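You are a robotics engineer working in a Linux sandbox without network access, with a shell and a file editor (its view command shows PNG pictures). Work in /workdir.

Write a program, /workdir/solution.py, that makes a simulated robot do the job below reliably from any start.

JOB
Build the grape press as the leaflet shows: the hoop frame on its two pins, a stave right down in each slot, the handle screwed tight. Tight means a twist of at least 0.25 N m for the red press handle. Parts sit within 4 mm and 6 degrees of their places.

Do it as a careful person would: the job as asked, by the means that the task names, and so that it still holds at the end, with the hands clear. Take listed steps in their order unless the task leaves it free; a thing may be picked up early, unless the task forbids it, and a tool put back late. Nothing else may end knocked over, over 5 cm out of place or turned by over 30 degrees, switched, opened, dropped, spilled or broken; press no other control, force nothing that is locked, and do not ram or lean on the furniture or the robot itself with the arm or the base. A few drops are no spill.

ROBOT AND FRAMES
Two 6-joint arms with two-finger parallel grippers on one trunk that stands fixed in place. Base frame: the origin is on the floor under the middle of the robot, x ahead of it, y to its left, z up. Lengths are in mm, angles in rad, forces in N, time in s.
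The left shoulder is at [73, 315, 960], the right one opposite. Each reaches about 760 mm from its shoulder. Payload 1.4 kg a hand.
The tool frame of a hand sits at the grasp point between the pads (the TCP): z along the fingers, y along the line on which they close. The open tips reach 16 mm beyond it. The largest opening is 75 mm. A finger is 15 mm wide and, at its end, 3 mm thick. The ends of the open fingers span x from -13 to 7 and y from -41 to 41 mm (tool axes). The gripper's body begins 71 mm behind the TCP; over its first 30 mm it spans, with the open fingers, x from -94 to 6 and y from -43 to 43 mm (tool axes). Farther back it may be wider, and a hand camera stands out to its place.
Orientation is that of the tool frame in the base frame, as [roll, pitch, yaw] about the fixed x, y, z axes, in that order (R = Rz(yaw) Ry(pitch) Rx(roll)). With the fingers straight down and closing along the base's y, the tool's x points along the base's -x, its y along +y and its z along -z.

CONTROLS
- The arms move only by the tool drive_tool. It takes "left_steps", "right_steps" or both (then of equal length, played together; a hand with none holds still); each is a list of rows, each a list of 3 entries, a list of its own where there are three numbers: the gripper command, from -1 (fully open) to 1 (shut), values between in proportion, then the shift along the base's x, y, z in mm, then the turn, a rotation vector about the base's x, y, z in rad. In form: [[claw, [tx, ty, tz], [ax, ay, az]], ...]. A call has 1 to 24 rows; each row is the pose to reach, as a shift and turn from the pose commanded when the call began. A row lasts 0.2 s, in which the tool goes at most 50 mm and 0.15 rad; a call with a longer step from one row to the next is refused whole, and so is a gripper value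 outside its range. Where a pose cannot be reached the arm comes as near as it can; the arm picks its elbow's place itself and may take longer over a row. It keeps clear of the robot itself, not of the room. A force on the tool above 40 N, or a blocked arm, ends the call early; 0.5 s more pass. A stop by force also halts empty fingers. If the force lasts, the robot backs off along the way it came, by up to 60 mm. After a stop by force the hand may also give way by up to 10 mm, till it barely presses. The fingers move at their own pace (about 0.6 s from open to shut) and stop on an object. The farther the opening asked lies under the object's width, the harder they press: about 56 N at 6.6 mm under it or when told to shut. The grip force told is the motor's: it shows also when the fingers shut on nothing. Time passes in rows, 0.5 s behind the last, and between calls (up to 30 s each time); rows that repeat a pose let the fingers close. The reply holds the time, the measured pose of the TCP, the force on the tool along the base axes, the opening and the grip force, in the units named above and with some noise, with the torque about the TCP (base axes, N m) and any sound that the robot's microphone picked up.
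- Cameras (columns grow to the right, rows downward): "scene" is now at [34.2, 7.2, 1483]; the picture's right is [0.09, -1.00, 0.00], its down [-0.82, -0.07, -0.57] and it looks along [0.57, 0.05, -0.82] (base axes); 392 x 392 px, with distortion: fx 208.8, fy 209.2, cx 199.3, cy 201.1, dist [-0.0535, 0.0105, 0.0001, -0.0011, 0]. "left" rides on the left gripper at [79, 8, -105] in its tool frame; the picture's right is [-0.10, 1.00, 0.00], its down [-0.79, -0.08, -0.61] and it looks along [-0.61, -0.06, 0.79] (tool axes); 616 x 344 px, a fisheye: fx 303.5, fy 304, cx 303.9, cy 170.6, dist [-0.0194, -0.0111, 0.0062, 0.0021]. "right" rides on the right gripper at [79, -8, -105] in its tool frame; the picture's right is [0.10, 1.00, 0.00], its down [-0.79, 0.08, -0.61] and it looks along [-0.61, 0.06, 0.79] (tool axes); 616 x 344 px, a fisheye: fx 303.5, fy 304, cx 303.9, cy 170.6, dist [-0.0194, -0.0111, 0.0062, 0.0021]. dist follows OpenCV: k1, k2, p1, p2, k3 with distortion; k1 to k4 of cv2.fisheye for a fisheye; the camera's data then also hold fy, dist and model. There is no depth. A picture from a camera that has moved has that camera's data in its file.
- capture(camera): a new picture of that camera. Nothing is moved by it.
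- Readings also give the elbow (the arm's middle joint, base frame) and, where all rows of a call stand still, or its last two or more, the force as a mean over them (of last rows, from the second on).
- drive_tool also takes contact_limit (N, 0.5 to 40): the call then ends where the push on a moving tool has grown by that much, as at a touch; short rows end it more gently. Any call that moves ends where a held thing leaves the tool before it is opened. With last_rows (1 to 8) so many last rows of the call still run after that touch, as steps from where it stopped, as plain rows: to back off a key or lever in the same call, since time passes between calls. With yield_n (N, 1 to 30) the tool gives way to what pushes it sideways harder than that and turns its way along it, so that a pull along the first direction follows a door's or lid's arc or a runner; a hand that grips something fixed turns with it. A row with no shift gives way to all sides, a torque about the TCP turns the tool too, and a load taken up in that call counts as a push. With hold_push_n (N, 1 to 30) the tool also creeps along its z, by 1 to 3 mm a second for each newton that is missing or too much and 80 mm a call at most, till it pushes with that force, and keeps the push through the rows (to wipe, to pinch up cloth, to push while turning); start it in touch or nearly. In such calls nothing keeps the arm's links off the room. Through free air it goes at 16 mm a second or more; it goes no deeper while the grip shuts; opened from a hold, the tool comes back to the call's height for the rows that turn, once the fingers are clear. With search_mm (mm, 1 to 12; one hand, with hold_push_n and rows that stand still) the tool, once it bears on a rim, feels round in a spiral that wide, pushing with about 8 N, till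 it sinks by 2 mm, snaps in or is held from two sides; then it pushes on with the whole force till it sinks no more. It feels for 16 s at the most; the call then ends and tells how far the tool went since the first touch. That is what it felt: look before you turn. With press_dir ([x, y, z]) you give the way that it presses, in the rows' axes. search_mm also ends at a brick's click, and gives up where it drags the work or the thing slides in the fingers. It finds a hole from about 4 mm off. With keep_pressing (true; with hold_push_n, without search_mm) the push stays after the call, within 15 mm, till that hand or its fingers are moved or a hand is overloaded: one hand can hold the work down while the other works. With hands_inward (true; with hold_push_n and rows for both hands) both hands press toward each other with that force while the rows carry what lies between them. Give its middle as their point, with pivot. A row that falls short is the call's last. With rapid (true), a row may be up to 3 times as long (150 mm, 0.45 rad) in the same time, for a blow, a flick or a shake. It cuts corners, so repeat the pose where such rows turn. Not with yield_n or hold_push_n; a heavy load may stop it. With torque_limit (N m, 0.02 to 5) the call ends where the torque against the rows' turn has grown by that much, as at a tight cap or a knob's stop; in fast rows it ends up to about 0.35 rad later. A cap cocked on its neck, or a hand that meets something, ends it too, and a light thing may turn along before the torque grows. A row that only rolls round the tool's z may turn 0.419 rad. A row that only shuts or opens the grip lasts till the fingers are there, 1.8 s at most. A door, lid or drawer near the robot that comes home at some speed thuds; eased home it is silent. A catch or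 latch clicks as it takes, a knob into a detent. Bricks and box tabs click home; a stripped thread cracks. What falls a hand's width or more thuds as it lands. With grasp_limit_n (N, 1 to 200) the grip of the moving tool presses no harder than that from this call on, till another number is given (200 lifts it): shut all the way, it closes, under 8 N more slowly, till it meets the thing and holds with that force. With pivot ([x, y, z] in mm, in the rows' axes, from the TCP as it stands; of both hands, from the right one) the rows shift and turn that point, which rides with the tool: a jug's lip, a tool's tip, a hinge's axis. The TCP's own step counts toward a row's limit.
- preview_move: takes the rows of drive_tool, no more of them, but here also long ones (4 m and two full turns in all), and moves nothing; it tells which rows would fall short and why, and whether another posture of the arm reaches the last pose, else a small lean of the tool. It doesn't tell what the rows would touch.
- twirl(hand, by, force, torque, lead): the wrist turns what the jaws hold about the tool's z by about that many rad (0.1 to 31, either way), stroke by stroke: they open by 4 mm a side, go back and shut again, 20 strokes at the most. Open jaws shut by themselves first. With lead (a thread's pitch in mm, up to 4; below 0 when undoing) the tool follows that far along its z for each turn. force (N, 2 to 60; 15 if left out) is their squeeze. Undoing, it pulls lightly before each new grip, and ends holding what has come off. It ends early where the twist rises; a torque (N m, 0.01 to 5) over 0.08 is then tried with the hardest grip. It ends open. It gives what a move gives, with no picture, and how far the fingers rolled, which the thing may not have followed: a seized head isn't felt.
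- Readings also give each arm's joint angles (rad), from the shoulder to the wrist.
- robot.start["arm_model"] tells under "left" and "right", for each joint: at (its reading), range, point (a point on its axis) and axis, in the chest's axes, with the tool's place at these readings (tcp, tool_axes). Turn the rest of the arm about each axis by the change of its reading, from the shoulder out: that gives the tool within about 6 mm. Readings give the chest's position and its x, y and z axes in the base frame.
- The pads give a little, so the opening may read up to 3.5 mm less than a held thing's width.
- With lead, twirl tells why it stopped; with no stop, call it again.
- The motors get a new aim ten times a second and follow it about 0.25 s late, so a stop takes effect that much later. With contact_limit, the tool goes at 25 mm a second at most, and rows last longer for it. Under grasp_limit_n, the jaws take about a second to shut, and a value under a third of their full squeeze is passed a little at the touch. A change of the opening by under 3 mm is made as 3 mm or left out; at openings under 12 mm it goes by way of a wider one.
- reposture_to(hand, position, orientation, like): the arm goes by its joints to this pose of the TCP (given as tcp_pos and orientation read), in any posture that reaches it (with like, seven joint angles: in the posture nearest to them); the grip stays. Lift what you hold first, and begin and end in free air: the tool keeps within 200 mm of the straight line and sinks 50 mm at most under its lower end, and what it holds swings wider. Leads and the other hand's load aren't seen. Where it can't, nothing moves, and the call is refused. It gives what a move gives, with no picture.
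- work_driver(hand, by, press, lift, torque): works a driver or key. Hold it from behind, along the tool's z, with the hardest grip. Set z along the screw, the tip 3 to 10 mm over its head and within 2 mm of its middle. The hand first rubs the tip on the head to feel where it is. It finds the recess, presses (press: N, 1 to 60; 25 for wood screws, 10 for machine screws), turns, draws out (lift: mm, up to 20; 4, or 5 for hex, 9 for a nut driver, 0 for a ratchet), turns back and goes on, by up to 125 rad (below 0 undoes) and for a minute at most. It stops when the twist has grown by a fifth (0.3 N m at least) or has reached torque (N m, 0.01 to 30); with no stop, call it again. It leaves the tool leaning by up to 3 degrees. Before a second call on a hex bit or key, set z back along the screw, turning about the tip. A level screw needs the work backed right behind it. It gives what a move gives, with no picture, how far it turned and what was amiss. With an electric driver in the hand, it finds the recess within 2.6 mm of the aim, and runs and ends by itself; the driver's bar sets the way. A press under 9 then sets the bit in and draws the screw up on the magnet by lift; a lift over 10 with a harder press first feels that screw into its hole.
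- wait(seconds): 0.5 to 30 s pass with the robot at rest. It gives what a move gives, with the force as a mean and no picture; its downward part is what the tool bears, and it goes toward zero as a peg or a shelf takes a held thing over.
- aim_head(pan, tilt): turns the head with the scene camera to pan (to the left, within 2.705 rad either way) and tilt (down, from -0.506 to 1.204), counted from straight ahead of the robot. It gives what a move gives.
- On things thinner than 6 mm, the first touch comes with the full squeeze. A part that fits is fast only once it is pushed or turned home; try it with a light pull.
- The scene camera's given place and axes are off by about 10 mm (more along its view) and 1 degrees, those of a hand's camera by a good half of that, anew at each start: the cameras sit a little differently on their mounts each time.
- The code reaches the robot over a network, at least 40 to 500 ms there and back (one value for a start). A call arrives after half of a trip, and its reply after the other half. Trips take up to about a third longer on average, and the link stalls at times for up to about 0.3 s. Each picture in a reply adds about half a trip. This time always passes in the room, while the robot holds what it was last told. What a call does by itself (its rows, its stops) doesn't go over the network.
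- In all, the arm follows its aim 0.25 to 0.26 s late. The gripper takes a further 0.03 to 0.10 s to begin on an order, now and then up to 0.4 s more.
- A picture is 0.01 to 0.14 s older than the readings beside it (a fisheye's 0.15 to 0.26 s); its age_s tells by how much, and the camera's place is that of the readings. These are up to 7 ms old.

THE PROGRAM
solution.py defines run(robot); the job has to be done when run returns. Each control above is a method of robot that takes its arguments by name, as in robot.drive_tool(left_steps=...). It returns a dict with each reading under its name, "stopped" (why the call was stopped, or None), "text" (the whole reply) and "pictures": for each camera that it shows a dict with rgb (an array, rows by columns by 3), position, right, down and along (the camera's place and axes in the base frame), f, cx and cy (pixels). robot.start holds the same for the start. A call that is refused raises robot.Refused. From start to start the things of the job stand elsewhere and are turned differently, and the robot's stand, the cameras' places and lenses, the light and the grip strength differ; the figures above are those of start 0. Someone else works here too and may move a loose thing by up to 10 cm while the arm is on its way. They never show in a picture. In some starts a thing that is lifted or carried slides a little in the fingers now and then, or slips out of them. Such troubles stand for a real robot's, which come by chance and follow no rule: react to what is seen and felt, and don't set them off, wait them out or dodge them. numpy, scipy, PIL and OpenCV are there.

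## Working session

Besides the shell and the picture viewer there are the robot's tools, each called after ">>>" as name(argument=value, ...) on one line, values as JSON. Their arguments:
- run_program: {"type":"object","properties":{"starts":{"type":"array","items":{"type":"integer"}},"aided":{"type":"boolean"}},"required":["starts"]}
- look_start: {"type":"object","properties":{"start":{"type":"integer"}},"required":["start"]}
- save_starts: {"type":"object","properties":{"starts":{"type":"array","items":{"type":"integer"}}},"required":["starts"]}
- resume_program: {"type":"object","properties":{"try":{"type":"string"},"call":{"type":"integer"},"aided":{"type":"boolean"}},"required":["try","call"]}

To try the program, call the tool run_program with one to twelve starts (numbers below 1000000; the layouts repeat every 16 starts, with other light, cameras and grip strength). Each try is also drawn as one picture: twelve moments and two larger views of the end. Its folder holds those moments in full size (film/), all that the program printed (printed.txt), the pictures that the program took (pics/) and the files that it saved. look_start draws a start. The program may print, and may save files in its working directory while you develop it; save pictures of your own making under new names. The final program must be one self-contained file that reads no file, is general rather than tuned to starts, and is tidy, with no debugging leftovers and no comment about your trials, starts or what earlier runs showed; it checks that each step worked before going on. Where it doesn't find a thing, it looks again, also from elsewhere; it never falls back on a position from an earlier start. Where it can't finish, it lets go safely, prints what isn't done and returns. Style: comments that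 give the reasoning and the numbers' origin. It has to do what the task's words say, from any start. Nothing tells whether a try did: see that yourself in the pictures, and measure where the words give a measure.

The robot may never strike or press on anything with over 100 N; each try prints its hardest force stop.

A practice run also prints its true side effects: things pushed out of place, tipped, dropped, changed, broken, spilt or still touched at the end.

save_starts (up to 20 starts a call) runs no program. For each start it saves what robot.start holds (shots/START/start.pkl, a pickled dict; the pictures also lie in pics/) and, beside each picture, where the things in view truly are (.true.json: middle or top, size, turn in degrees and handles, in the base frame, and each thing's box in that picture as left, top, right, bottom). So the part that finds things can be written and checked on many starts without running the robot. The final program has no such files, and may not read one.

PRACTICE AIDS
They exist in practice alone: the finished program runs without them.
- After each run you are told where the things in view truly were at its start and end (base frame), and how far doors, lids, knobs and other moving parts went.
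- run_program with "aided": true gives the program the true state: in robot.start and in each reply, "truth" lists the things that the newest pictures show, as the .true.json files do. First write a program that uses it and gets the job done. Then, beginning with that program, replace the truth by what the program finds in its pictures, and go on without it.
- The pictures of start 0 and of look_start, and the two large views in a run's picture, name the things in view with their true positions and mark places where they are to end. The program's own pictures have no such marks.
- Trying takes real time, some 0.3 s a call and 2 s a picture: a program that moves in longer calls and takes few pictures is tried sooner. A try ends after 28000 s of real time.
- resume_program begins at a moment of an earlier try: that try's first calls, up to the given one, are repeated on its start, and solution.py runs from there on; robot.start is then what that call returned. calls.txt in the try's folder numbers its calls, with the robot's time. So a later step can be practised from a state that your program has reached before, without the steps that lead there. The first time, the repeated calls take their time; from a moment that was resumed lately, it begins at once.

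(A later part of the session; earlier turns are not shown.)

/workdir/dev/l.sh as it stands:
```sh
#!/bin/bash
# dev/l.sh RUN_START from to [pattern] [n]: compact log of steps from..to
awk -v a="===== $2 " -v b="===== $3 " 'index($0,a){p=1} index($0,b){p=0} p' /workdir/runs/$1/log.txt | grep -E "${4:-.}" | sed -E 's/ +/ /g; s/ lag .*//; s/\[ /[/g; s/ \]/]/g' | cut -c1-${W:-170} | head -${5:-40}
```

```bash
cd /workdir && cat src/b_vision.py
```

```text
# ----------------------------------------------------------------------------------------------
# Pictures, and fitting of known shapes to their edges
# ----------------------------------------------------------------------------------------------

class Placed:
    """Something with a pose T. It may ride on a parent, and a fit that is under way shifts it by step."""

    def place(self, T, parent=None):
        self.parent, self.step = parent, np.zeros(6)
        self.local = T.copy() if parent is None else inv(parent.T) @ T

    @property
    def T(self):
        T = self.local if self.parent is None else self.parent.T @ self.local
        return moved(T, self.step) if self.step.any() else T

    @property
    def at(self):
        return self.T[:3, 3]

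    @property
    def yaw(self):
        return bearing(self.T[:3, 0])

    def rides_on(self, other):
        return self is other or (self.parent is not None and self.parent.rides_on(other))

    def slopes(self):
        """The steps per unit of its errors. These are a step in the parent's axes."""
        return np.eye(6) if self.parent is None else np.kron(np.eye(2), self.parent.T[:3, :3])

    def correct(self, change):
        self.local = moved(self.local, change)


class View(Placed):
    """One picture with its lens. T is the camera's pose (columns: right, down, along)."""

    def __init__(self, pic, teal=None):
        self.rgb = np.ascontiguousarray(pic['rgb'])
        self.focal = np.array([pic['f'], pic.get('fy', pic['f'])], float)
        self.centre = np.array([pic['cx'], pic['cy']], float)
        self.dist = np.asarray(pic['dist'], float)
        self.fisheye = pic.get('model') == 'fisheye'
        u, _, vt = np.linalg.svd(np.c_[pic['right'], pic['down'], pic['along']])
        self.given = pose(u @ vt, pic['position'])
        self.place(self.given)
        # A root of the intensity shows the edges of the dark frame as well as those of pale wood.
        self.soft = cv2.GaussianBlur(self.rgb.astype(np.float32), (0, 0), 0.7)
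        r, g, b = cv2.split(np.sqrt(self.soft + 12.0) * 20.0)
        tone = cv2.merge([(r + g + b) / 3.0, r - g, 0.6 * ((r + g) / 2.0 - b)])
        self.gx = cv2.Sobel(tone, cv2.CV_32F, 1, 0, ksize=3, scale=0.125)
        self.gy = cv2.Sobel(tone, cv2.CV_32F, 0, 1, ksize=3, scale=0.125)
        logs = np.log(self.soft + 10.0)
        self.colour = np.dstack([logs[..., 0] - logs[..., 1], logs[..., 1] - logs[..., 2], self.soft[..., 1]])
        self.teal = self.table_colour(teal)
        self.stuff = self.stuff_maps()

    def table_colour(self, known):
        """The table top's (log red/green, log green/blue, green): the white balance for all else."""
        colour = self.colour[4::6, 4::6].reshape(-1, 3)
        colour = colour[colour[:, 2] > 70.0]
        # Nothing else in the room is nearly as poor in red as the table top.
        limit = np.percentile(colour[:, 0], 5) + 0.05 if known is None else known[0] + 0.04
        top = colour[colour[:, 0] < limit]
        if len(top) < 60:
            return known if known is not None else np.array([-0.17, 0.07, 160.0])
        return np.median(top, 0) if known is None else np.r_[known[:2], np.median(top[:, 2])]

    def stuff_maps(self):
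        """For each material, how much each pixel looks like it (0 to 1).

        Against the table, the two log ratios rise by about (0.6, 0.55) on wood, (1.4, 0) on red paint,
        (0.4, 1) on brass and (0.3, 0.1) on bare steel; the dark parts are less than half as bright."""
        bright = self.colour[..., 2] / self.teal[2]
        # Sunlight bleaches the top: where it is 1.5 times as bright, its first ratio is 0.15 higher.
        warm = self.colour[..., 0] - self.teal[0] - 0.15 * ramp(bright, 1.0, 1.5)
        yellow = self.colour[..., 1] - self.teal[1]
        red = ramp(warm - yellow, 0.35, 0.75) * ramp(warm, 0.4, 0.8)
        wood = ramp(warm + yellow, 0.4, 0.75) * ramp(yellow, 0.12, 0.3) * (1 - red)
        plain = (1 - red) * (1 - wood)
        grey = ramp(warm, 0.08, 0.22)
        maps = {'red': red, 'wood': wood, 'brass': wood * ramp(yellow - warm, -0.3, 0.1),
                'steel': grey * plain * ramp(bright, 0.15, 0.35) * ramp(bright, 1.4, 1.1),
                'iron': np.maximum(ramp(bright, 0.55, 0.35), ramp(warm, 0.04, 0.14) * ramp(bright, 1.0, 0.75)) * plain,
                'black': ramp(bright, 0.7, 0.4) * plain, 'table': (1 - grey) * ramp(bright, 0.3, 0.5),
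                'teal': ramp(self.colour[..., 0] - self.teal[0], 0.14, 0.06) * ramp(bright, 0.3, 0.5)}
        return {name: m.astype(np.float32) for name, m in maps.items()}

    def lens(self, X):
        """Pixels of points given in the camera's own axes."""
        k = self.dist
        if self.fisheye:
            r = np.hypot(X[..., 0], X[..., 1]) + 1e-9
            t = np.minimum(np.arctan2(r, X[..., 2]), 1.5)
            t2 = t * t
            xy = X[..., :2] * (t * (1 + t2 * (k[0] + t2 * (k[1] + t2 * (k[2] + t2 * k[3])))) / r)[..., None]
        else:
            z = np.maximum(X[..., 2], 1.0)
            a, b = X[..., 0] / z, X[..., 1] / z
            r2 = a * a + b * b
            g = 1 + r2 * (k[0] + r2 * (k[1] + r2 * k[4]))
            xy = np.stack([a * g + 2 * k[2] * a * b + k[3] * (r2 + 2 * a * a),
                           b * g + k[2] * (r2 + 2 * b * b) + 2 * k[3] * a * b], -1)
        return xy * self.focal + self.centre

    def project(self, P):
        return self.lens(apply(inv(self.T), P))

    def rays(self, uv):
        """Unit directions, in the base frame, of the given pixels."""
        K = np.array([[self.focal[0], 0, self.centre[0]], [0, self.focal[1], self.centre[1]], [0, 0, 1]])
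        uv = np.asarray(uv, float).reshape(-1, 1, 2)
        xy = (cv2.fisheye.undistortPoints if self.fisheye else cv2.undistortPoints)(uv, K, self.dist)
        return unit(np.c_[xy.reshape(-1, 2), np.ones(len(uv))]) @ self.T[:3, :3].T

    def on_level(self, uv, z):
        d = self.rays(uv)
        return self.at + d * ((z - self.at[2]) / np.minimum(d[:, 2], -1e-3))[:, None]

    def inside(self, uv, margin=3.0):
        h, w = self.rgb.shape[:2]
        ok = (uv[..., 0] > margin) & (uv[..., 0] < w - 1 - margin) & (uv[..., 1] > margin) & (uv[..., 1] < h - 1 - margin)
        if self.fisheye:  # the lens's circle ends a little over 310 px from the centre
            ok &= np.linalg.norm(uv - self.centre, axis=-1) < 300.0
        return ok

    def edge_strength(self, uv, normal):
        """Change of tone across the normals at the pixels, less a share of the change along them."""
        gx, gy = lookup(self.gx, uv), lookup(self.gy, uv)
        nx, ny = normal[..., :1], normal[..., 1:]
        across = np.linalg.norm(gx * nx + gy * ny, axis=-1)
        along = np.linalg.norm(gy * nx - gx * ny, axis=-1)
        return np.maximum(across - 0.7 * along, 0.0)


def lookup(image, uv):
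    """Interpolated values of an image at an array of pixels."""
    flat = np.asarray(uv, np.float32).reshape(-1, 2)
    n = len(flat)
    grid = np.zeros((n // 1024 + 1, 1024, 2), np.float32)  # remap takes only a 2D map of bounded size
    grid.reshape(-1, 2)[:n] = flat
    out = cv2.remap(image, grid, None, cv2.INTER_LINEAR, borderMode=cv2.BORDER_REPLICATE)
    return out.reshape((-1,) + image.shape[2:])[:n].reshape(uv.shape[:-1] + image.shape[2:])


class Shape:
    """A part as the camera sees it: sharp edges, outlines of round stretches, and convex solids that hide."""
    SPACING = 3.0  # mm between the points that stand for an edge
    PLANES = 12    # faces of each solid; fewer are padded

    def __init__(self, stuff, levels=None, turns=(0.0,), crowded=False):
        """For find: two heights at which the footprint shows, the yaws to try, and whether it stands among others."""
        self.stuff, self.levels, self.turns, self.crowded = stuff, levels, turns, crowded
        self.points, self.tangents = np.zeros((0, 3)), np.zeros((0, 3))
        self.rounds, self.balls = [], []
        self.solids, self.corners = np.zeros((0, self.PLANES + 2, 4)), []

    def line(self, a, b):
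        a, b = np.asarray(a, float), np.asarray(b, float)
        n = max(1, int(np.linalg.norm(b - a) / self.SPACING + 0.37))
        self.points = np.r_[self.points, a + (b - a) * ((np.arange(n) + 0.5) / n)[:, None]]
        self.tangents = np.r_[self.tangents, np.tile(unit(b - a), (n, 1))]

    def loop(self, corners):
        for a, b in zip(corners, np.roll(corners, -1, 0)):
            self.line(a, b)

    def circle(self, r, z, at=(0.0, 0.0), start=0.0, end=2 * np.pi):
        n = max(10, int((end - start) * r / self.SPACING + 0.37))
        a = start + (np.arange(n) + 0.5) * (end - start) / n
        self.points = np.r_[self.points, np.c_[at[0] + r * np.cos(a), at[1] + r * np.sin(a), np.full(n, z)]]
        self.tangents = np.r_[self.tangents, np.c_[-np.sin(a), np.cos(a), np.zeros(n)]]

    def solid(self, corners):
        self.corners.append(np.asarray(corners, float))
        self.box = np.array([extreme(np.concatenate(self.corners), 0) for extreme in (np.min, np.max)])
        planes = ConvexHull(self.corners[-1]).equations
        planes = planes[np.unique(np.round(planes * [50, 50, 50, 1] + 0.123), axis=0, return_index=True)[1]]
        self.solids = np.r_[self.solids, np.resize(planes, (1, self.PLANES + 2, 4))]

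    def prism(self, outline, z0, z1, edges=True):
        low, high = (np.c_[outline, np.full(len(outline), z)] for z in (z0, z1))
        self.solid(np.r_[low, high])
        if edges:
            self.loop(low)
            self.loop(high)
            for a, b in zip(low, high):
                self.line(a, b)

    def cone(self, r0, z0, r1, z1, at=(0.0, 0.0), rims=(True, True), hides=True):
        """An upright cylinder or cone."""
        self.rounds.append((np.array([at[0], at[1], z0]), np.array([at[0], at[1], z1]), r0, r1))
        for wanted, r, z in zip(rims, (r0, r1), (z0, z1)):
            if wanted:
                self.circle(r, z, at)
        if hides:
            a = np.arange(self.PLANES) * 2 * np.pi / self.PLANES
            self.solid(np.concatenate([np.c_[at[0] + r * np.cos(a), at[1] + r * np.sin(a), np.full(len(a), z)]
                                       for r, z in ((r0, z0), (r1, z1))]))

    def edges_from(self, eye):
        """Edge points and their directions for a camera at eye (in the shape's own frame)."""
        points, tangents = [self.points], [self.tangents]
        for a, b, r0, r1 in self.rounds:
            length = np.linalg.norm(b - a)
            axis = (b - a) / length
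            height = (eye - a) @ axis
            off = eye - a - height * axis
            away = np.linalg.norm(off) + 1e-9
            cos = (r0 + (r1 - r0) * height / length) / away
            if abs(cos) < 0.97:
                n = max(1, int(length / self.SPACING + 0.37))
                for side in (-1, 1):
                    out = (cos * off + side * np.sqrt(1 - cos * cos) * np.cross(axis, off)) / away
                    p, q = a + r0 * out, b + r1 * out
                    points.append(p + (q - p) * ((np.arange(n) + 0.5) / n)[:, None])
                    tangents.append(np.tile(unit(q - p), (n, 1)))
        for middle, r in self.balls:
            sight = unit(eye - middle)
            u = unit(np.cross(sight, [1.0, 0.0, 1e-3]))
            v = np.cross(sight, u)
            a = np.linspace(-2.2, 2.2, 13)[:, None] + (np.pi / 2 if v @ (middle * [1, 1, 0]) > 0 else -np.pi / 2)
            points.append(middle + r * (np.cos(a) * u + np.sin(a) * v))
            tangents.append(np.cos(a) * v - np.sin(a) * u)
        return np.concatenate(points), np.concatenate(tangents)

    def hides(self, eye, points, grow):
        """Which points lie behind the solids (grown by grow mm), all in the shape's own frame."""
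        hidden = np.zeros(len(points), bool)
        rays = (points - eye).astype(np.float32)
        for planes in self.solids.astype(np.float32):
            room = (grow - planes[:, :3] @ eye - planes[:, 3]).astype(np.float32)
            rate = rays @ planes[:, :3].T
            t = room / np.where(np.abs(rate) < 1e-6, 1e-6, rate)
            enter = np.where(rate < -1e-6, t, 0.0).max(1)
            leave = np.where(rate > -1e-6, t, 1.0).min(1)
            hidden |= enter < np.minimum(leave, 1.0)
        return hidden

    def distance(self, points):
        """How far points lie outside the solids; beside an edge it tells a little less than the truth."""
        return np.min(np.max(self.solids[:, :, :3] @ points.T + self.solids[:, :, 3:], 1), 0)


class Body(Placed):
    """A shape at a pose. A fit leaves in it how many of its edge points were in sight, and the share that matched."""

    def __init__(self, kind, shape, T, parent=None):
        self.kind, self.shape, self.seen, self.match = kind, shape, 0, 0.0
        self.place(T, parent)

    def footprint(self):
        return hull(apply(self.T, np.concatenate(self.shape.corners)))

    def outline(self, view):
        """The pixels of the body's solids, each as a convex polygon."""
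        to_camera = inv(view.T) @ self.T
        solids = [apply(to_camera, corners) for corners in self.shape.corners]
        return [cv2.convexHull(np.clip(view.lens(X), -2e3, 2e3).round().astype(np.int32)) for X in solids if X[:, 2].min() > 5.0]


def doubt(across, up, tilt_deg, turn_deg):
    """The covariance of a step."""
    return np.diag(np.maximum(np.r_[across, across, up, np.radians([tilt_deg, tilt_deg, turn_deg])], 1e-5) ** 2)


def carried(covariance, lever):
    """The covariance of a step, told for a point that lies lever away."""
    H = np.eye(6)
    H[:3, 3:] = np.cross(np.eye(3), lever).T
    return H @ covariance @ H.T


def visible_edges(view, body, screens):
    """The edge points of a body that the camera has in sight, and their directions (body's frame)."""
    T, camera = body.T, view.at
    eye = apply(inv(T), camera)
    points, tangents = body.shape.edges_from(eye)
    keep = view.inside(view.project(apply(T, points))) & (np.abs(np.sum(unit(points - eye) * tangents, 1)) < 0.97)
    points, tangents = points[keep], tangents[keep]
    for screen in [body] + [other for other in screens if other is not body]:
        if len(points):
            to_screen = inv(screen.T)
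            start, ends = apply(to_screen, camera), apply(to_screen @ T, points)
            low, high = screen.shape.box
            if np.all(np.minimum(start, ends.min(0)) < high) and np.all(np.maximum(start, ends.max(0)) > low):
                keep = ~screen.shape.hides(start, ends, 1.0 if screen.kind == 'hand' and screen is not body else -0.4)
                points, tangents = points[keep], tangents[keep]
    return points, tangents


def image_normals(view, T, points, tangents):
    uv = view.project(apply(T, points))
    d = unit(view.project(apply(T, points + 0.5 * tangents)) - uv + 1e-12)
    return uv, np.stack([-d[..., 1], d[..., 0]], -1)


def pixel_slopes(view, P, normal, pivot):
    """The pixels of the points P, and how far they move along their normals per step about the pivot."""
    uv = view.project(P + 0.1 * np.eye(4, 3, -1)[:, None])
    slope = np.sum((uv[1:] - uv[0]) * normal, -1).T / 0.1
    return uv[0], np.c_[slope, np.cross(P - pivot, slope)]


def outlines(view, bodies, screens):
    """The bodies' visible outlines: for each point its material, place, and the way out in the picture."""
    found = []
    for body in bodies:
        points, tangents = visible_edges(view, body, screens)
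        if len(points):
            T = body.T
            uv, normal = image_normals(view, T, points, tangents)
            rays = view.rays(np.r_[uv - 2.0 * normal, uv + 2.0 * normal])
            hit = np.zeros(len(rays), bool)
            for alike in (other for other in bodies if other.shape.stuff == body.shape.stuff):
                back = inv(alike.T)
                hit |= alike.shape.hides(apply(back, view.at), apply(back, view.at + 3000.0 * rays), 0.3)
            side, P = 1.0 * hit[:len(uv)] - hit[len(uv):], apply(T, points)
            found += [(body.shape.stuff, P[k], normal[k] * side[k]) for k in np.flatnonzero(side)]
    return found


def search(view, bodies, screens, covariance, tries=1000):
    """Coarse step before fit: shifts the first body (the others ride on it) within its doubt so that each
    outline has its material inside and not outside. Returns that contrast, up to 1."""
    rng = np.random.default_rng(0)
    found = outlines(view, bodies, screens)
    if len(found) < 8:
        return 0.0
    stuffs, P, normal = (np.array(column) for column in zip(*found[::len(found) // 160 + 1]))
    pivot, root = bodies[0].at, np.linalg.cholesky(covariance)
    best, width = np.zeros((1, 6)), 1.0
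    for gap in (4.0, 3.0, 2.0, 1.5):
        draws = best[rng.integers(len(best), size=tries)] + rng.normal(size=(tries, 6)) * width
        draws[:len(best)] = best
        steps = draws @ root.T
        turns = Rotation.from_rotvec(steps[:, 3:]).as_matrix()
        uv = view.project((P - pivot) @ turns.transpose(0, 2, 1) + pivot + steps[:, None, :3])
        contrast = np.zeros(tries)
        for stuff in sorted(set(stuffs)):
            own = stuffs == stuff
            blurred = cv2.GaussianBlur(view.stuff[stuff], (0, 0), 0.6 * gap)
            at, out = uv[:, own], gap * normal[own]
            contrast += np.sum(lookup(blurred, at - out) - lookup(blurred, at + out), 1) / len(P)
        order = np.argsort(0.003 * np.sum(draws ** 2, 1) - contrast)
        best, width = draws[order[:12]], width * 0.35
    bodies[0].step = bodies[0].step + steps[order[0]]
    return float(contrast[order[0]])


def find_edges(view, uv, normal, reach):
    """The three best edges within reach px across each point: their pixels and weights."""
    steps = np.arange(-reach - 1, reach + 1.01, 0.5)
    at = uv[:, None] + steps[:, None] * normal[:, None]
    along = np.stack([normal[:, 1], -normal[:, 0]], -1)[:, None]
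    s = sum(view.edge_strength(at + k * along, normal[:, None]) for k in (-1.0, 0.0, 1.0)) / 3.0
    before, here, after = s[:, :-2], s[:, 1:-1], s[:, 2:]
    peak = np.where((here > before) & (here >= after) & (here > 1.5), here, 0.0)
    best = np.argsort(-peak, 1)[:, :3]
    before, here, after, peak = (np.take_along_axis(a, best, 1) for a in (before, here, after, peak))
    offset = steps[1:-1][best] + np.clip(0.25 * (after - before) / np.maximum(2 * here - before - after, 1e-6), -0.3, 0.3)
    weight = peak ** 2 / (peak ** 2 + 25.0) * np.sqrt(peak / (peak[:, :1] + 1e-6))
    return uv[:, None] + offset[..., None] * normal[:, None], weight


def fit(view, bodies, screens, covariance, reach):
    """Sets the first body's step so that the bodies' edges lie on the picture's; returns the covariance that remains.

    Each edge point weighs the edges near it by strength and closeness, in a window that narrows from
    reach px to about one."""
    anchor, prior = bodies[0], np.linalg.inv(covariance)
    A = prior
    for window in ([reach] if reach > 3.5 else []) + [3.0, 2.0]:
        sights = [visible_edges(view, body, screens) for body in bodies]
        owner = np.concatenate([np.full(len(points), k) for k, (points, _) in enumerate(sights)])
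        points, tangents = (np.concatenate([sight[k] @ body.T[:3, :3].T + (1 - k) * (body.at - anchor.at)
                                            for body, sight in zip(bodies, sights)]) @ anchor.T[:3, :3] for k in (0, 1))
        matched = np.zeros(len(points), bool)
        if len(points):
            uv, normal = image_normals(view, anchor.T, points, tangents)
            found, weight = find_edges(view, uv, normal, window)
            for sigma in np.geomspace(0.55 * window, max(0.6, 0.22 * window), 5):
                uv, J = pixel_slopes(view, apply(anchor.T, points), normal, anchor.at)
                gaps = np.sum((found - uv[:, None]) * normal[:, None], -1)
                w = weight * np.exp(-0.5 * (gaps / sigma) ** 2)
                gap = np.sum(w * gaps, 1) / (w.sum(1) + 1e-9)
                # Neighbouring points err alike: each counts as good to 1.2 px only, and less where there are many.
                trust = w.sum(1) / (w.sum(1) + 0.15) / 1.2 ** 2 / (1.0 + len(points) / 150.0)
                A = prior + J.T @ (J * trust[:, None])
                anchor.step = anchor.step + np.linalg.solve(A, J.T @ (trust * gap) - prior @ anchor.step)
            matched = np.max(weight * (np.abs(gaps) < 1.0), 1) > 0.25
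        for k, body in enumerate(bodies):
            body.seen = int(np.sum(owner == k))
            body.match = np.sum(matched[owner == k]) / max(body.seen, 1)
    return np.linalg.inv(A)


def track(view, bodies, screens, covariance):
    """Fits a rigid group, with a search first if its doubt spans more than a few pixels.
    Returns the share of its edge points that match, and the covariance that remains."""
    P, tangents = bodies[0].shape.edges_from(apply(inv(bodies[0].T), view.at))
    uv, normal = image_normals(view, bodies[0].T, P, tangents)
    J = pixel_slopes(view, apply(bodies[0].T, P), normal, bodies[0].at)[1][view.inside(uv)]
    blur = np.sqrt(np.sum((J @ covariance) * J) / max(len(J), 1))
    if blur > 2.5:
        search(view, bodies, screens, covariance)
    remaining = fit(view, bodies, screens, covariance, min(2.0 + 2.0 * blur, 6.0))
    return sum(body.match * body.seen for body in bodies) / max(sum(body.seen for body in bodies), 1), remaining


def find(view, shape, screens, middle, radius, top, cell=4.0):
    """Likely poses, with scores up to 1, for a shape that stands within radius of the middle and on the top (a polygon).

    Seen on its levels, the picture shows its material over its footprint and the table around that."""
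    size = np.abs(shape.box[:, :2]).max() * 1.2 + 18.0
    k, n = int(size / cell), int((radius + size) / cell)
    X, Y = np.meshgrid(middle[0] + cell * np.arange(-n, n + 1), middle[1] + cell * np.arange(-n, n + 1))
    covered = np.zeros(view.rgb.shape[:2], np.uint8)
    for screen in screens:
        for polygon in screen.outline(view):
            cv2.fillConvexPoly(covered, polygon, 1)
    free = 1.0 - cv2.dilate(covered, np.ones((3, 3))).astype(np.float32)
    layers = np.dstack([free, view.stuff[shape.stuff], 1.0 - view.stuff['table']])
    pixels = [view.project(np.dstack([X, Y, np.full(X.shape, TABLE_Z + z)])) for z in shape.levels]
    levels = np.min([lookup(layers, uv) * view.inside(uv)[..., None] for uv in pixels], 0)
    sight, own, strange = (np.ascontiguousarray(levels[..., 0] * layer) for layer in (1.0, levels[..., 1], levels[..., 2]))
    wrong = own if shape.crowded else (2 * own + strange) / 3
    patch = np.stack(np.meshgrid(*[cell * np.arange(-k, k + 1)] * 2, [shape.levels[0]]), -1).reshape(-1, 3)
    allowed = (np.hypot(X - middle[0], Y - middle[1]) <= radius) & (depth_in(top, np.dstack([X, Y])) > 5.0)
    scores = []
    for yaw in shape.turns:
        outside = shape.distance(patch @ rot_z(yaw)).reshape(2 * k + 1, 2 * k + 1)
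        inner, ring = (mask.astype(np.float32) / mask.sum() for mask in (outside < 0.0, (outside > 4.0) & (outside < 14.0)))
        seen, good, ring_seen, bad = (cv2.filter2D(layer, -1, mask) for layer, mask in
                                      ((sight, inner), (own, inner), (sight, ring), (wrong, ring)))
        scores.append((good / (0.8 * seen + 0.2) - bad / (0.8 * ring_seen + 0.2)) * (allowed & (seen > 0.35)))
    score, turn = np.max(scores, 0), np.argmax(scores, 0)
    likely = []
    while len(likely) < 3 and score.max() > max(0.15, 0.6 * likely[0][0] if likely else 0.0):
        i = np.unravel_index(np.argmax(score), score.shape)
        likely.append((float(score[i]), upright(X[i], Y[i], TABLE_Z, shape.turns[turn[i]])))
        score[np.hypot(X - X[i], Y - Y[i]) < 22.0] = 0.0
    return likely
```

```bash
cd /workdir && ls runs | tail -12; W=200 dev/l.sh 028_start33 1 2 'push|REPLY|touch|PRINT' 22; echo; W=200 dev/l.sh 028_start45 1 2 'push|REPLY|touch|PRINT' 16
```

```text
021_start7
022_start7
023_start7
024_start7
025_start7
026_start7
027_start7
028_start32
028_start33
028_start35
028_start41
028_start45
 49.2 c13 touch None
 49.2 c13 touch ('left', array([588. , 113.7, 794.6]), 'tilt 25', array([-138.8, 37.8, 0.]))
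 78.1 c23 push [-0. -0. -7.] at [584.6 113.3 790.4] short [3.2 -0.4 4.] F [0.5, -0.5, 4.7]
 80.0 c24 push [-9.6 2.6 -7.] at [578.3 109.4 790.1] short [-7.9 8.3 4.2] F [14.1, -4.4, 3.1]
 81.7 c25 push [-12.5 3.4 -7.] at [564.6 112.4 791.2] short [-11.5 10. 3.2] F [17.1, -4.8, 3.0]
 83.3 c26 REPLY drive_tool stopped in row 4 (left hand): the arm was blocked (hand on something outside); the commanded pose is now the measured one {} []
 83.3 c26 PRINT base: the left arm stopped: stopped in row 4 (left hand): the arm was blocked (hand on something outside); the commanded pose is now the measured one
 93.4 c30 touch None
 93.4 c30 touch ('left', array([574.4, 119.7, 794.5]), 'tilt 18', array([-126.7, 38. , 0.]))
 114.8 c38 push [-0. -0. -7.] at [566.3 119.8 790.1] short [3.2 0.2 4.] F [0.3, 0.2, 8.2]
 117.0 c39 push [-9.6 2.9 -7.] at [558.3 117.7 790.4] short [-4.8 7. 3.6] F [11.7, -4.0, 3.7]
 118.7 c40 push [-11.5 3.4 -7.] at [554.6 117.9 789.1] short [-16.8 11.6 5.] F [16.9, -5.5, 0.7]
 120.4 c41 REPLY drive_tool stopped in row 4 (left hand): the arm was blocked (hand on something outside); the commanded pose is now the measured one {} []
 120.4 c41 PRINT base: the left arm stopped: stopped in row 4 (left hand): the arm was blocked (hand on something outside); the commanded pose is now the measured one
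 130.2 c45 touch None
 130.2 c45 touch ('left', array([562.6, 129.4, 794.6]), 'tilt 18', array([-102.6, 38.5, 0.]))
 149.4 c52 push [-0. -0. -7.] at [558.4 130.7 791.7] short [1.4 -1.1 2.6] F [-0.9, -0.5, 8.9]
 151.5 c53 push [-9.4 3.5 -7.] at [550.7 131.8 791.3] short [-5.5 3.4 3.] F [12.5, -6.0, 4.3]
 153.2 c54 push [-11.2 4.2 -7.] at [547.2 132.5 789.9] short [-16.7 8.2 4.4] F [16.6, -6.8, 2.3]
 154.9 c55 REPLY drive_tool stopped in row 5 (left hand): the arm was blocked (hand on something outside); the commanded pose is now the measured one {} []
 154.9 c55 PRINT base: the left arm stopped: stopped in row 5 (left hand): the arm was blocked (hand on something outside); the commanded pose is now the measured one
 164.5 c59 touch None

 50.7 c13 touch None
 50.7 c13 touch ('left', array([447.8, 33.5, 793.9]), 'tilt 10', array([-102.8, -25.7, 0.]))
 76.3 c21 push [-0. -0. -7.] at [448.4 32.9 792.6] short [-0.2 -0.3 1.2] F [-0.7, 0.1, 8.0]
 78.3 c22 push [-9.7 -2.4 -7.] at [434.6 26.8 793.5] short [-3.4 1.6 0.3] F [11.8, 1.3, 7.3]
 80.0 c23 push [-10.6 -2.6 -7.] at [433.2 25.6 794.4] short [-19.3 -1.6 -0.6] F [15.2, 3.2, 5.5]
 82.0 c24 push [-16.1 -4. -7.] at [411.6 17.3 793.9] short [-14.8 2.5 -0.1] F [19.1, 5.7, 5.8]
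 83.8 c25 push [-20.1 -5. -7.] at [386.1 13.9 793.8] short [-6.3 1.6 0.1] F [20.3, 5.5, 3.7]
 85.6 c26 push [-21.8 -5.4 -7.] at [359.6 7.7 795.1] short [3. 3.5 -1.3] F [20.9, 5.3, 7.3]
 87.4 c27 push [-20.7 -5.2 -7.] at [346.2 4.4 796.6] short [-0.8 2.5 -2.7] F [20.5, 5.9, 8.9]
```

```bash
cd /workdir && grep -n "touch" runs/028_start35/log.txt | cut -c1-200; awk '/ c216 /{p=1} p' runs/028_start35/log.txt | sed -E 's/ +/ /g; s/ lag .*//; s/\[ /[/g; s/ \]/]/g' | cut -c1-220 | head -30
```

```text
17:  42.9 c12 touch ('left', array([499.2,  53.3, 794.3]), 'tilt 18', array([-103.,    0.,    0.]))
31:  82.5 c30 touch None
32:  82.5 c30 touch ('left', array([444.9,  86.6, 794. ]), 'tilt 10', array([-42.6,  14.2,   0. ]))
44: 113.1 c45 touch ('left', array([449.6, 113.5, 794.3]), 'tilt 18', array([-30.3,  15.1,   0. ]))
55: 141.8 c59 touch ('left', array([430.3,  61.3, 794.3]), 'tilt 18', array([-31.,   0.,   0.]))
154: 374.1 c192 touch ('right', array([ 730.2, -223.3,  772.9]), 'tilt 52', array([-67. , -33.7,   0. ]))
167: 400.9 c209 touch ('right', array([ 729.3, -225.3,  773.3]), 'tilt 52', array([-67.1, -33.5,   0. ]))
180: 422.4 c222 touch ('right', array([ 729.8, -224.9,  773.3]), 'tilt 52', array([-67.1, -33.5,   0. ]))
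193: 441.8 c234 touch ('right', array([ 729.9, -225.2,  773.3]), 'tilt 52', array([-67.1, -33.5,   0. ]))
206: 463.3 c247 touch ('right', array([ 729.8, -223.3,  773.3]), 'tilt 52', array([-67. , -33.7,   0. ]))
216: 485.8 c259 touch ('right', array([ 731.7, -221.4,  773.5]), 'tilt 52', array([-66.9, -33.8,   0. ]))
229: 512.9 c274 touch ('right', array([ 731.9, -225.3,  773.3]), 'tilt 52', array([-67.1, -33.4,   0. ]))
242: 534.5 c287 touch ('right', array([ 732.8, -223.9,  773.3]), 'tilt 52', array([-67.1, -33.6,   0. ]))
255: 558.8 c303 touch ('right', array([ 734.3, -223.3,  773.3]), 'tilt 52', array([-67. , -33.6,   0. ]))
268: 580.3 c317 touch ('right', array([ 735.8, -223.8,  773.3]), 'tilt 52', array([-67.1, -33.6,   0. ]))
281: 600.9 c330 touch ('right', array([ 735.9, -223.3,  773.3]), 'tilt 52', array([-67. , -33.6,   0. ]))
294: 620.6 c342 touch ('right', array([ 738.1, -223.6,  773.3]), 'tilt 52', array([-67.1, -33.6,   0. ]))
309: 648.7 c357 touch ('right', array([ 739.9, -221.1,  773.3]), 'tilt 52', array([-66.9, -33.8,   0. ]))
322: 676.6 c372 touch ('right', array([ 740. , -224.3,  773.3]), 'tilt 52', array([-67.1, -33.5,   0. ]))
335: 699.4 c386 touch ('right', array([ 741.4, -224.5,  773.3]), 'tilt 52', array([-67.1, -33.5,   0. ]))
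348: 724.2 c402 touch ('right', array([ 742.1, -224.2,  773.3]), 'tilt 52', array([-67.1, -33.5,   0. ]))
353: 739.4 c408 touch None
 414.8 c216 push [-2.2 -1.1 -6.] at [712.4 -236.7 771.3] short [2.1 7.9 1.4] F [2.0, 0.1, 6.8]
 416.3 c217 push [-2.2 -1.1 -6.] at [692.9 -243.3 754.6] short [8.2 7.8 18.1] F [3.9, 0.9, 2.0]
 417.7 c218 push [-2.2 -1.1 -6.] at [678.4 -248.1 754.6] short [9.2 6. 18.2] F [3.6, 1.4, 2.1]
 419.1 c219 push [-2.2 -1.1 -6.] at [665.9 -253.2 754.9] short [8.4 4.3 17.9] F [6.0, 1.7, 2.0]
 420.6 c220 push [-2.2 -1.1 -6.] at [652.2 -258.7 754.8] short [8.6 3.1 18.] F [4.4, 1.1, 2.7]
 422.4 c222 locate block True [670.1 -219.2] -> [742. -187.8] yaw 83
 422.4 c222 look 39 right !bloc:0.12/147(0.0,0.0) bloc:0.95/163(0.4,0.3)
 422.4 c222 touch ('right', array([729.8, -224.9, 773.3]), 'tilt 52', array([-67.1, -33.5, 0.]))
 427.5 c223 settle right 1 at [732. -223.8 817.3] miss [-2.2 -1.1 1.] [-0.7 2.5 0.2]
 427.5 c224 look 40 right bloc:0.98/146(3.5,0.2)
 429.6 c225 settle right 1 at [729.4 -222.3 817.4] miss [-0.9 -0.1 0.9] [0.5 -4.3 1.2]
 431.4 c226 slide [-0. -0. -45.] short [-1.5 -1.3 -0.6] F [-2.2, -0.2, 1.4]
 432.8 c227 push [-0. -0. -6.] at [729.2 -221.7 770.6] short [-0.7 -0.6 2.4] F [0.2, -0.1, 6.7]
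 434.3 c228 push [-2.2 -1.1 -6.] at [713.5 -238.2 771.4] short [1.5 9.2 1.5] F [2.0, 0.3, 6.4]
 435.7 c229 push [-2.2 -1.1 -6.] at [692.9 -243. 754.5] short [8.8 7.3 18.5] F [4.0, 1.5, 2.9]
 437.2 c230 push [-2.2 -1.1 -6.] at [681.4 -247.5 754.4] short [6.8 5.1 18.6] F [2.8, 1.2, 2.1]
 438.6 c231 push [-2.2 -1.1 -6.] at [666.2 -253. 754.7] short [8.6 3.9 18.3] F [4.1, 0.8, 3.8]
 440.0 c232 push [-2.2 -1.1 -6.] at [652. -258.7 754.9] short [9.4 2.9 18.1] F [2.8, 1.3, 2.5]
 441.8 c234 locate block True [668.9 -219.9] -> [742.1 -188.1] yaw 84
 441.8 c234 look 41 right !bloc:0.13/150(0.0,0.0) bloc:0.96/163(0.7,0.5)
 441.8 c234 touch ('right', array([729.9, -225.2, 773.3]), 'tilt 52', array([-67.1, -33.5, 0.]))
 447.2 c235 settle right 1 at [733.7 -225.5 818.9] miss [-3.7 0.4 -0.6] [-2.5 6.5 2.2]
 447.2 c236 look 42 right bloc:0.97/142(4.0,0.1)
 451.0 c238 settle right 2 at [729.6 -222.2 816.7] miss [-1. 0.1 1.5] [1. -6.2 -0.3]
 452.9 c239 slide [-0. -0. -45.] short [-0.1 0.5 -0.8] F [-0.1, 0.8, 0.4]
 454.3 c240 push [-0. -0. -6.] at [727.3 -220.8 770.9] short [1.2 -1.1 2.2] F [-1.6, 0.0, 6.0]
 455.7 c241 push [-2.2 -1.1 -6.] at [712.3 -237.9 771.4] short [2.8 9.3 1.6] F [1.4, -0.8, 6.5]
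 457.2 c242 push [-2.2 -1.1 -6.] at [693.7 -242.4 754.8] short [7.9 7.1 18.3] F [4.3, 1.1, 2.8]
 458.6 c243 push [-2.2 -1.1 -6.] at [679.6 -247. 754.7] short [8.6 5. 18.3] F [4.0, 1.1, 3.4]
 460.0 c244 push [-2.2 -1.1 -6.] at [666.8 -252.3 754.9] short [8. 3.5 18.1] F [3.4, 1.1, 2.2]
```

```bash
cd /workdir && cat dev/dry.py | head -70; (python dev/dry.py 0 1 2 3 4 5 6 7 > /tmp/d1.txt 2>&1 &  python dev/dry.py 8 9 10 11 12 13 14 15 > /tmp/d2.txt 2>&1; wait); cat /tmp/d1.txt /tmp/d2.txt | cut -c1-420
```

```text
# dry run: perfect arms, no vision. python dev/dry.py layouts...
import sys; sys.path.insert(0,'/workdir/dev')
import off; from off import *
G=off.__dict__
exec('KEY='+open('/workdir/dev/v.py').read().split('KEY=')[1])
LAY=pickle.load(open('/workdir/dev/lay.pkl','rb'))
def truth(s):
    tr={}
    for f in glob.glob(f'/workdir/shots/{s}/pics/*.true.json'):
        j=json.load(open(f)); j=j if isinstance(j,list) else j.get('things',j)
        for t in j: tr[(t['name'],tuple(np.round(t['centre'][:2])))]=t
    return truth_poses(list(tr.values()))
OUT=[]
def send(self,poses):
    self.commanded=poses[-1]; self.q=self.aim; self.local=self.pose_at(self.q)
    if leeway(self.q)<-0.02: OUT.append('LIMIT%s'%np.round(self.q,2))
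    if self.load is None: self.width=(1-self.claw)*37.5
    self.hand.shape=hand_shape(round(self.width*2)/2)
Arm.send=send; Arm.resync=lambda s:None; Arm.settle=off._settle; Arm.follow=off._follow; G['choose_touch']=off._touch; Arm.slide=off._slide
def open_to(self,w):
    self.aim_grip(w); self.width=w or G.get('LAST').hold.width
Arm.open_to=open_to
def cg(*a,**k):
    g=off._choose(*a,**k); G['LAST']=g or G.get('LAST'); return g
G['choose_grip']=cg
World.look=lambda s,arm,*x,**k:(None,list(s.bodies)); World.find_lugs=lambda s,v,f:True
def wrapm(cls,name,fmt):
    f=getattr(cls,name)
    def g(self,*a,**k):
        r=f(self,*a,**k); t=fmt(self,r,*a)
        if t: OUT.append(t)
        return r
    setattr(cls,name,g)
tl=lambda T:np.degrees(np.arccos(-T[2,2]))
wrapm(Hands,'take',lambda s,g,p,pl:g and '%s%s%.0f/%.2f%s'%(p.kind[:2],g.arm.side[0].upper(),tl(g.G),leeway(g.arm.q),'>T' if pl.parent is None else ''))
wrapm(Hands,'enter',lambda s,r,g,pl,d:'(%.2f)'%leeway(g.arm.q))
wrapm(Hands,'haul',lambda s,r,arm,p,sh,*a:'[haul %s %s t%.0f %s]'%(p.kind,arm.side[0].upper(),tl(r),np.round(sh[:2])))
def dry(s,jit=None):
    class R: start=pickle.load(open(f'/workdir/shots/{s}/start.pkl','rb')); Refused=KeyError
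    job=Job(R); w=job.world; P=truth(s)
    rack=[Body(k,SHAPES[k],T) for k,T in P if k=='rack'][0]; w.put(rack,rack.T,None,np.eye(6))
    for k,T in P:
        if k not in('rack','stave'): w.put(Body(k,SHAPES[k],T),T,None,np.eye(6))
    for T in POCKETS: w.put(Body('stave',SHAPES['stave'],T),rack.T@T,rack,np.eye(6))
    job.base=b=w.one('base'); job.back=b.at@toward(w.ahead)+20
    if s in LAY and s!=9:
        job.top=np.concatenate([hull(LAY[s]['table'])]+[x.footprint() for x in w.standing()]); T=[T for k,T in LAY[s]['bodies'] if k=='handle'][0]
    else:
        F=upright(*b.at[:2],0,np.radians(-45) if s==9 else 0); job.top=apply(F,np.c_[rectangle(300,620,85),np.zeros(4)])[:,:2]
        h=Body('handle',SHAPES['handle'],upright(0,0,740)); sp=job.free_places(h)[:,:2]; sp=sp[np.argmin(np.linalg.norm(sp-apply(F,[-120,-400,0])[:2],axis=1))]; T=upright(*sp,740,s)
    w.put(Body('handle',SHAPES['handle'],T),T,None,np.eye(6))
    if jit: jit(job)
    for a in job.arms:
        a.aim=a.q=joints_for(a.side,pose(DOWN,a.axis+[150,0,1050])); a.local=a.pose_at(a.q); a.forget()
    for a in job.arms: job.park(a)
    t=time.time(); OUT.clear()
    for name,step,args in job.steps()[1:]:
        try:
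            if name in('running the handle down','tightening'):
                arm,a,ti=job.engage(1.0); job.disengage(arm,ti); OUT.append('crank%s%.0f'%(arm.side[0].upper(),np.degrees(ti)))
            else: step(*args)
            if name=='base': OUT.append('L%.0f R%.0f |'%tuple(a.distance(b.at) for a in job.arms))
        except Setback as e:
            OUT.append('!!%s: %s!!'%(name,e)); break
    print(s,'%.0fs'%(time.time()-t),' '.join(OUT).replace(' (','('),flush=True)
    return job
if __name__=='__main__':
    for s in sys.argv[1:]: dry(int(s))
0 10s blL10/0.60>T(0.90) [haul base L t25 [-163.    0.]] [haul base R t18 [-17. -17.]] L492 R545 | stR47/0.40(1.10) boR52/0.16(1.20) blR42/0.82(0.48) blR37/1.08(0.59) blL31/1.03(0.46) frL25/0.55>T(0.96) frL42/0.92(0.49) stL47/0.82(0.64) stL42/1.10(0.72) stL42/0.82(0.77) stL42/1.02(0.70) stL37/0.46(0.67) stL31/0.35(0.76) stL25/0.40(0.58) stL25/0.86(0.60) stL25/0.92(0.70) stL25/0.87(0.55) stL25/0.39(0.59) stL25/0.29(0.
1 16s [haul base L t25 [-127.   38.]] L524 R650 | [haul strainer R t47 [-72. -20.]] stR52/0.68(0.48) boR52/0.46(0.44) blR25/0.72>T(0.73) blL47/1.16(0.34) blL31/0.35(0.69) [haul block R t31 [-60. -45.]] [haul block R t25 [-75.  -0.]] blL47/0.64(0.38) frL52/0.33>T(0.96) frL42/0.52(0.93) stL42/0.51(0.65) stL47/1.20(0.59) stL47/0.91(0.71) stL47/1.13(0.66) stL52/0.75(0.55) stL25/0.75(1.02) stL37/0.33(0.74) stL25/0.29(0.50
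2 7s blL10/0.93>T(0.91) [haul base R t18 [-66. -27.]] L472 R504 | stR25/0.89(0.64) boR25/1.02(0.59) blR25/0.94(0.44) blL18/0.57(0.45) blL31/1.02(0.46) frL52/0.13(0.92) stL37/0.77(0.72) stL37/0.88(0.69) stL37/0.64(0.74) stL37/0.79(0.70) stL42/0.48(0.58) stL25/0.51(0.59) stL25/0.48(0.63) stL25/0.90(0.60) stL18/0.77(0.54) stL25/0.89(0.61) stL25/0.47(0.63) stL25/0.44(0.60) coR25/0.80(0.63) haR25/0.77(0.30) crankL40 crank
3 10s [haul base L t18 [-103.    0.]] L498 R554 | stR31/0.49(0.48) boR37/0.45(0.69) blR42/0.65(0.47) blR37/0.40(0.45) [haul block R t52 [-67. -34.]] [haul block R t37 [-68. -31.]] [haul block R t25 [-69. -29.]] blR42/0.44(0.47) frL31/0.30>T(0.34) frL42/0.07(0.98) stL37/0.57(0.60) stL42/1.05(0.66) stL42/0.78(0.73) stL42/0.98(0.67) stL47/0.63(0.58) stL31/0.30(0.72) stL25/0.36(0.58) stL25/0.86(0.55) stL25/0.91(0.69) stL
4 8s [haul base L t18 [-103.  -13.]] L399 R524 | stR31/0.50(0.74) boR31/0.69(0.70) blL18/0.80(0.49) blR31/1.11(0.49) blR31/0.93(0.49) frL10/0.55>T(0.60) frL42/1.02(1.03) stL25/0.72(0.51) stL25/0.81(0.59) stL25/0.84(0.63) stL25/0.85(0.56) stL25/0.62(0.59) stL18/0.54(0.55) stL18/0.54(0.55) stL18/0.76(0.56) stL18/0.77(0.61) stL18/0.78(0.51) stL18/0.43(0.57) stL18/0.42(0.52) coR25/0.91(0.49) haR25/0.57(0.31) crankL40 cra
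5 8s coR10/0.80>T(0.90) [haul base R t18 [-127.    0.]] L501 R488 | stR25/0.48(0.69) boR47/0.38(1.16) blR25/0.60(0.56) blR25/0.54(0.40) blL31/0.46(0.66) frL52/0.47(0.45) stL31/0.94(0.61) stL25/0.36(0.57) stL31/0.39(0.67) stL47/0.77(0.63) stL42/0.67(0.67) stL42/0.87(0.70) stL42/0.68(0.59) stL52/0.68(0.48) stL25/0.46(0.55) stL37/1.02(0.49) stL25/0.87(0.62) stL25/0.83(0.68) coR18/0.98(0.44) haR18/1.01(0.25) crankR40 cra
6 9s [haul base L t10 [-43.  14.]] L483 R504 | stR25/0.40(0.64) boR25/0.65(0.59) blR31/0.79(0.46) blR25/0.56(0.51) [haul block R t47 [-69.  30.]] blR47/0.22(0.76) frL10/0.38>T(0.53) frL47/0.95(0.41) stL42/0.61(0.64) stL37/0.87(0.63) stL37/0.64(0.65) stL42/0.72(0.73) stL31/0.35(0.60) stL25/0.36(0.60) stL37/0.62(0.53) stL25/0.91(0.65) stL25/0.87(0.70) stL25/0.90(0.51) stL25/0.55(0.62) stL31/0.50(0.71) coR25/1.12(0.63) 
7 6s L434 R507 | stR25/1.01(0.63) boR25/1.15(0.58) blR31/0.68(0.54) blR25/0.69(0.43) blL18/0.56(0.43) frL52/0.42(0.99) stL31/0.58(0.51) stL31/0.71(0.70) stL31/0.52(0.74) stL31/0.65(0.64) stL25/0.43(0.53) stL18/0.47(0.49) stL25/0.57(0.41) stL18/0.77(0.54) stL18/0.69(0.59) stL25/0.74(0.60) stL18/0.56(0.52) stL25/0.57(0.65) coR25/0.98(0.62) haR25/0.41(0.31) crankL40 crankL40
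8 7s [haul base L t18 [-103.   26.]] L500 R572 | stR37/1.06(0.59) boR37/0.87(0.54) blL31/0.89(0.31) blR42/0.94(0.44) blR47/0.78(0.46) frL52/0.08(0.81) stL37/0.58(0.62) stL42/0.82(0.62) stL42/0.59(0.71) stL42/0.76(0.66) stL47/0.46(0.58) stL31/0.34(0.70) stL25/0.40(0.57) stL25/0.91(0.53) stL25/0.89(0.69) stL25/0.90(0.59) stL25/0.53(0.56) stL31/0.47(0.74) coR37/0.94(0.58) haR37/0.97(0.34) crankL40 crankL40
9 7s L802 R376 | stR18/0.87(0.69) boR18/0.41(0.64) blR10/0.42(0.41) blR10/0.91(0.48) blR10/0.53(0.41) frR52/1.13(0.85) stR42/0.52(0.81) stR37/0.66(1.02) stR42/0.62(0.91) stR37/0.94(0.38) stR57/0.59(0.80) stR37/1.03(0.48) stR31/0.76(0.74) stR25/0.75(0.74) stR25/0.67(0.71) stR52/0.67(0.65) stR25/0.57(0.75) stR25/0.72(0.56) coR10/0.92(0.49) haR10/0.91(0.38) crankR40 crankR40
10 8s [haul base L t18 [-91.  26.]] L487 R506 | stR25/0.41(0.63) boR47/0.50(1.25) blR25/0.81(0.41) blR25/0.66(0.42) blR25/0.60(0.41) frL18/0.48>T(0.91) frL42/0.98(0.99) stL47/0.60(0.63) stL42/0.88(0.75) stL37/0.75(0.62) stL42/0.84(0.75) stL47/0.54(0.64) stL25/0.42(0.55) stL42/0.83(0.37) stL25/0.88(0.58) stL25/0.90(0.71) stL25/0.87(0.59) stL25/0.52(0.60) stL31/0.45(0.76) coR25/1.07(0.63) haR25/0.88(0.25) crankL40 cran
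11 12s [haul base R t18 [-102.   51.]] L571 R505 | stR37/0.52(1.03) [haul board R t52 [-51.  55.]] boR47/0.42(1.25) blR31/0.35(0.46) blR25/0.56(0.50) blR31/0.41(0.46) frL47/0.32>T(0.74) frL47/0.76(0.45) stL67/0.37(0.44) stL57/0.74(0.59) stL57/0.54(0.70) stL57/0.74(0.57) stL67/0.38(0.38) stL42/0.41(0.67) stL67/0.58(0.39) stL37/1.13(0.75) stL31/0.99(0.74) stL37/1.10(0.72) stL37/0.56(0.65) stL42/0.44(0.64) coR31/0.51(0.
12 9s blR10/0.90>T(0.94) [haul base L t10 [-79.  26.]] L482 R449 | stR18/0.79(0.56) boR37/0.58(1.07) blR18/0.93(0.40) blR18/1.02(0.48) [haul block R t47 [-56. -50.]] blL47/0.38(0.84) frL31/0.52>T(0.50) frR42/0.59(0.99) stL42/0.50(0.68) stL37/0.75(0.64) stL37/0.55(0.65) stL42/0.62(0.72) stL31/0.33(0.64) stL25/0.39(0.61) stL31/0.68(0.51) stL25/0.92(0.67) stL25/0.83(0.69) stL31/0.90(0.58) stL25/0.62(0.62) stL31/0.59(0.6
13 7s [haul base L t10 [-103.  -26.]] L470 R512 | stR25/0.53(0.61) boR25/0.68(0.56) blL25/1.00(0.41) blR31/0.79(0.57) blL25/0.37(0.41) frL52/0.06(0.95) stL37/0.65(0.70) stL37/0.76(0.72) stL37/0.55(0.76) stL37/0.70(0.71) stL42/0.42(0.55) stL25/0.45(0.61) stL25/0.34(0.63) stL25/0.87(0.62) stL18/0.77(0.55) stL25/0.88(0.60) stL25/0.55(0.64) stL25/0.51(0.60) coR25/0.56(0.61) haR25/0.80(0.34) crankL40 crankL40
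14 7s L466 R510 | stR25/0.98(0.62) boR25/1.03(0.57) blR31/0.64(0.55) blL18/0.53(0.46) blR31/0.62(0.55) frL52/0.64(0.95) stL31/0.61(0.54) stL37/0.63(0.75) stL37/0.44(0.79) stL37/0.57(0.74) stL37/0.41(0.46) stL25/0.43(0.62) stL25/0.40(0.64) stL25/0.75(0.63) stL18/0.72(0.55) stL25/0.77(0.60) stL25/0.59(0.64) stL25/0.57(0.61) coR25/0.64(0.61) haR25/0.60(0.31) crankL40 crankL40
15 8s [haul base R t18 [-103.  -38.]] L447 R522 | stR37/0.58(0.96) boR37/0.53(0.92) blR31/1.18(0.56) blL18/0.46(0.53) blR31/1.18(0.56) frL31/0.41>T(0.57) frR42/0.45(0.61) stL31/0.69(0.64) stL31/0.90(0.62) stL31/0.97(0.70) stL31/0.95(0.65) stL37/0.82(0.58) stL25/0.47(0.63) stL25/0.51(0.68) stL25/0.88(0.60) stL18/0.77(0.57) stL25/0.89(0.66) stL31/0.80(0.42) stL25/0.32(0.66) coR25/0.76(0.51) haR25/0.80(0.30) crankL40 cr
```

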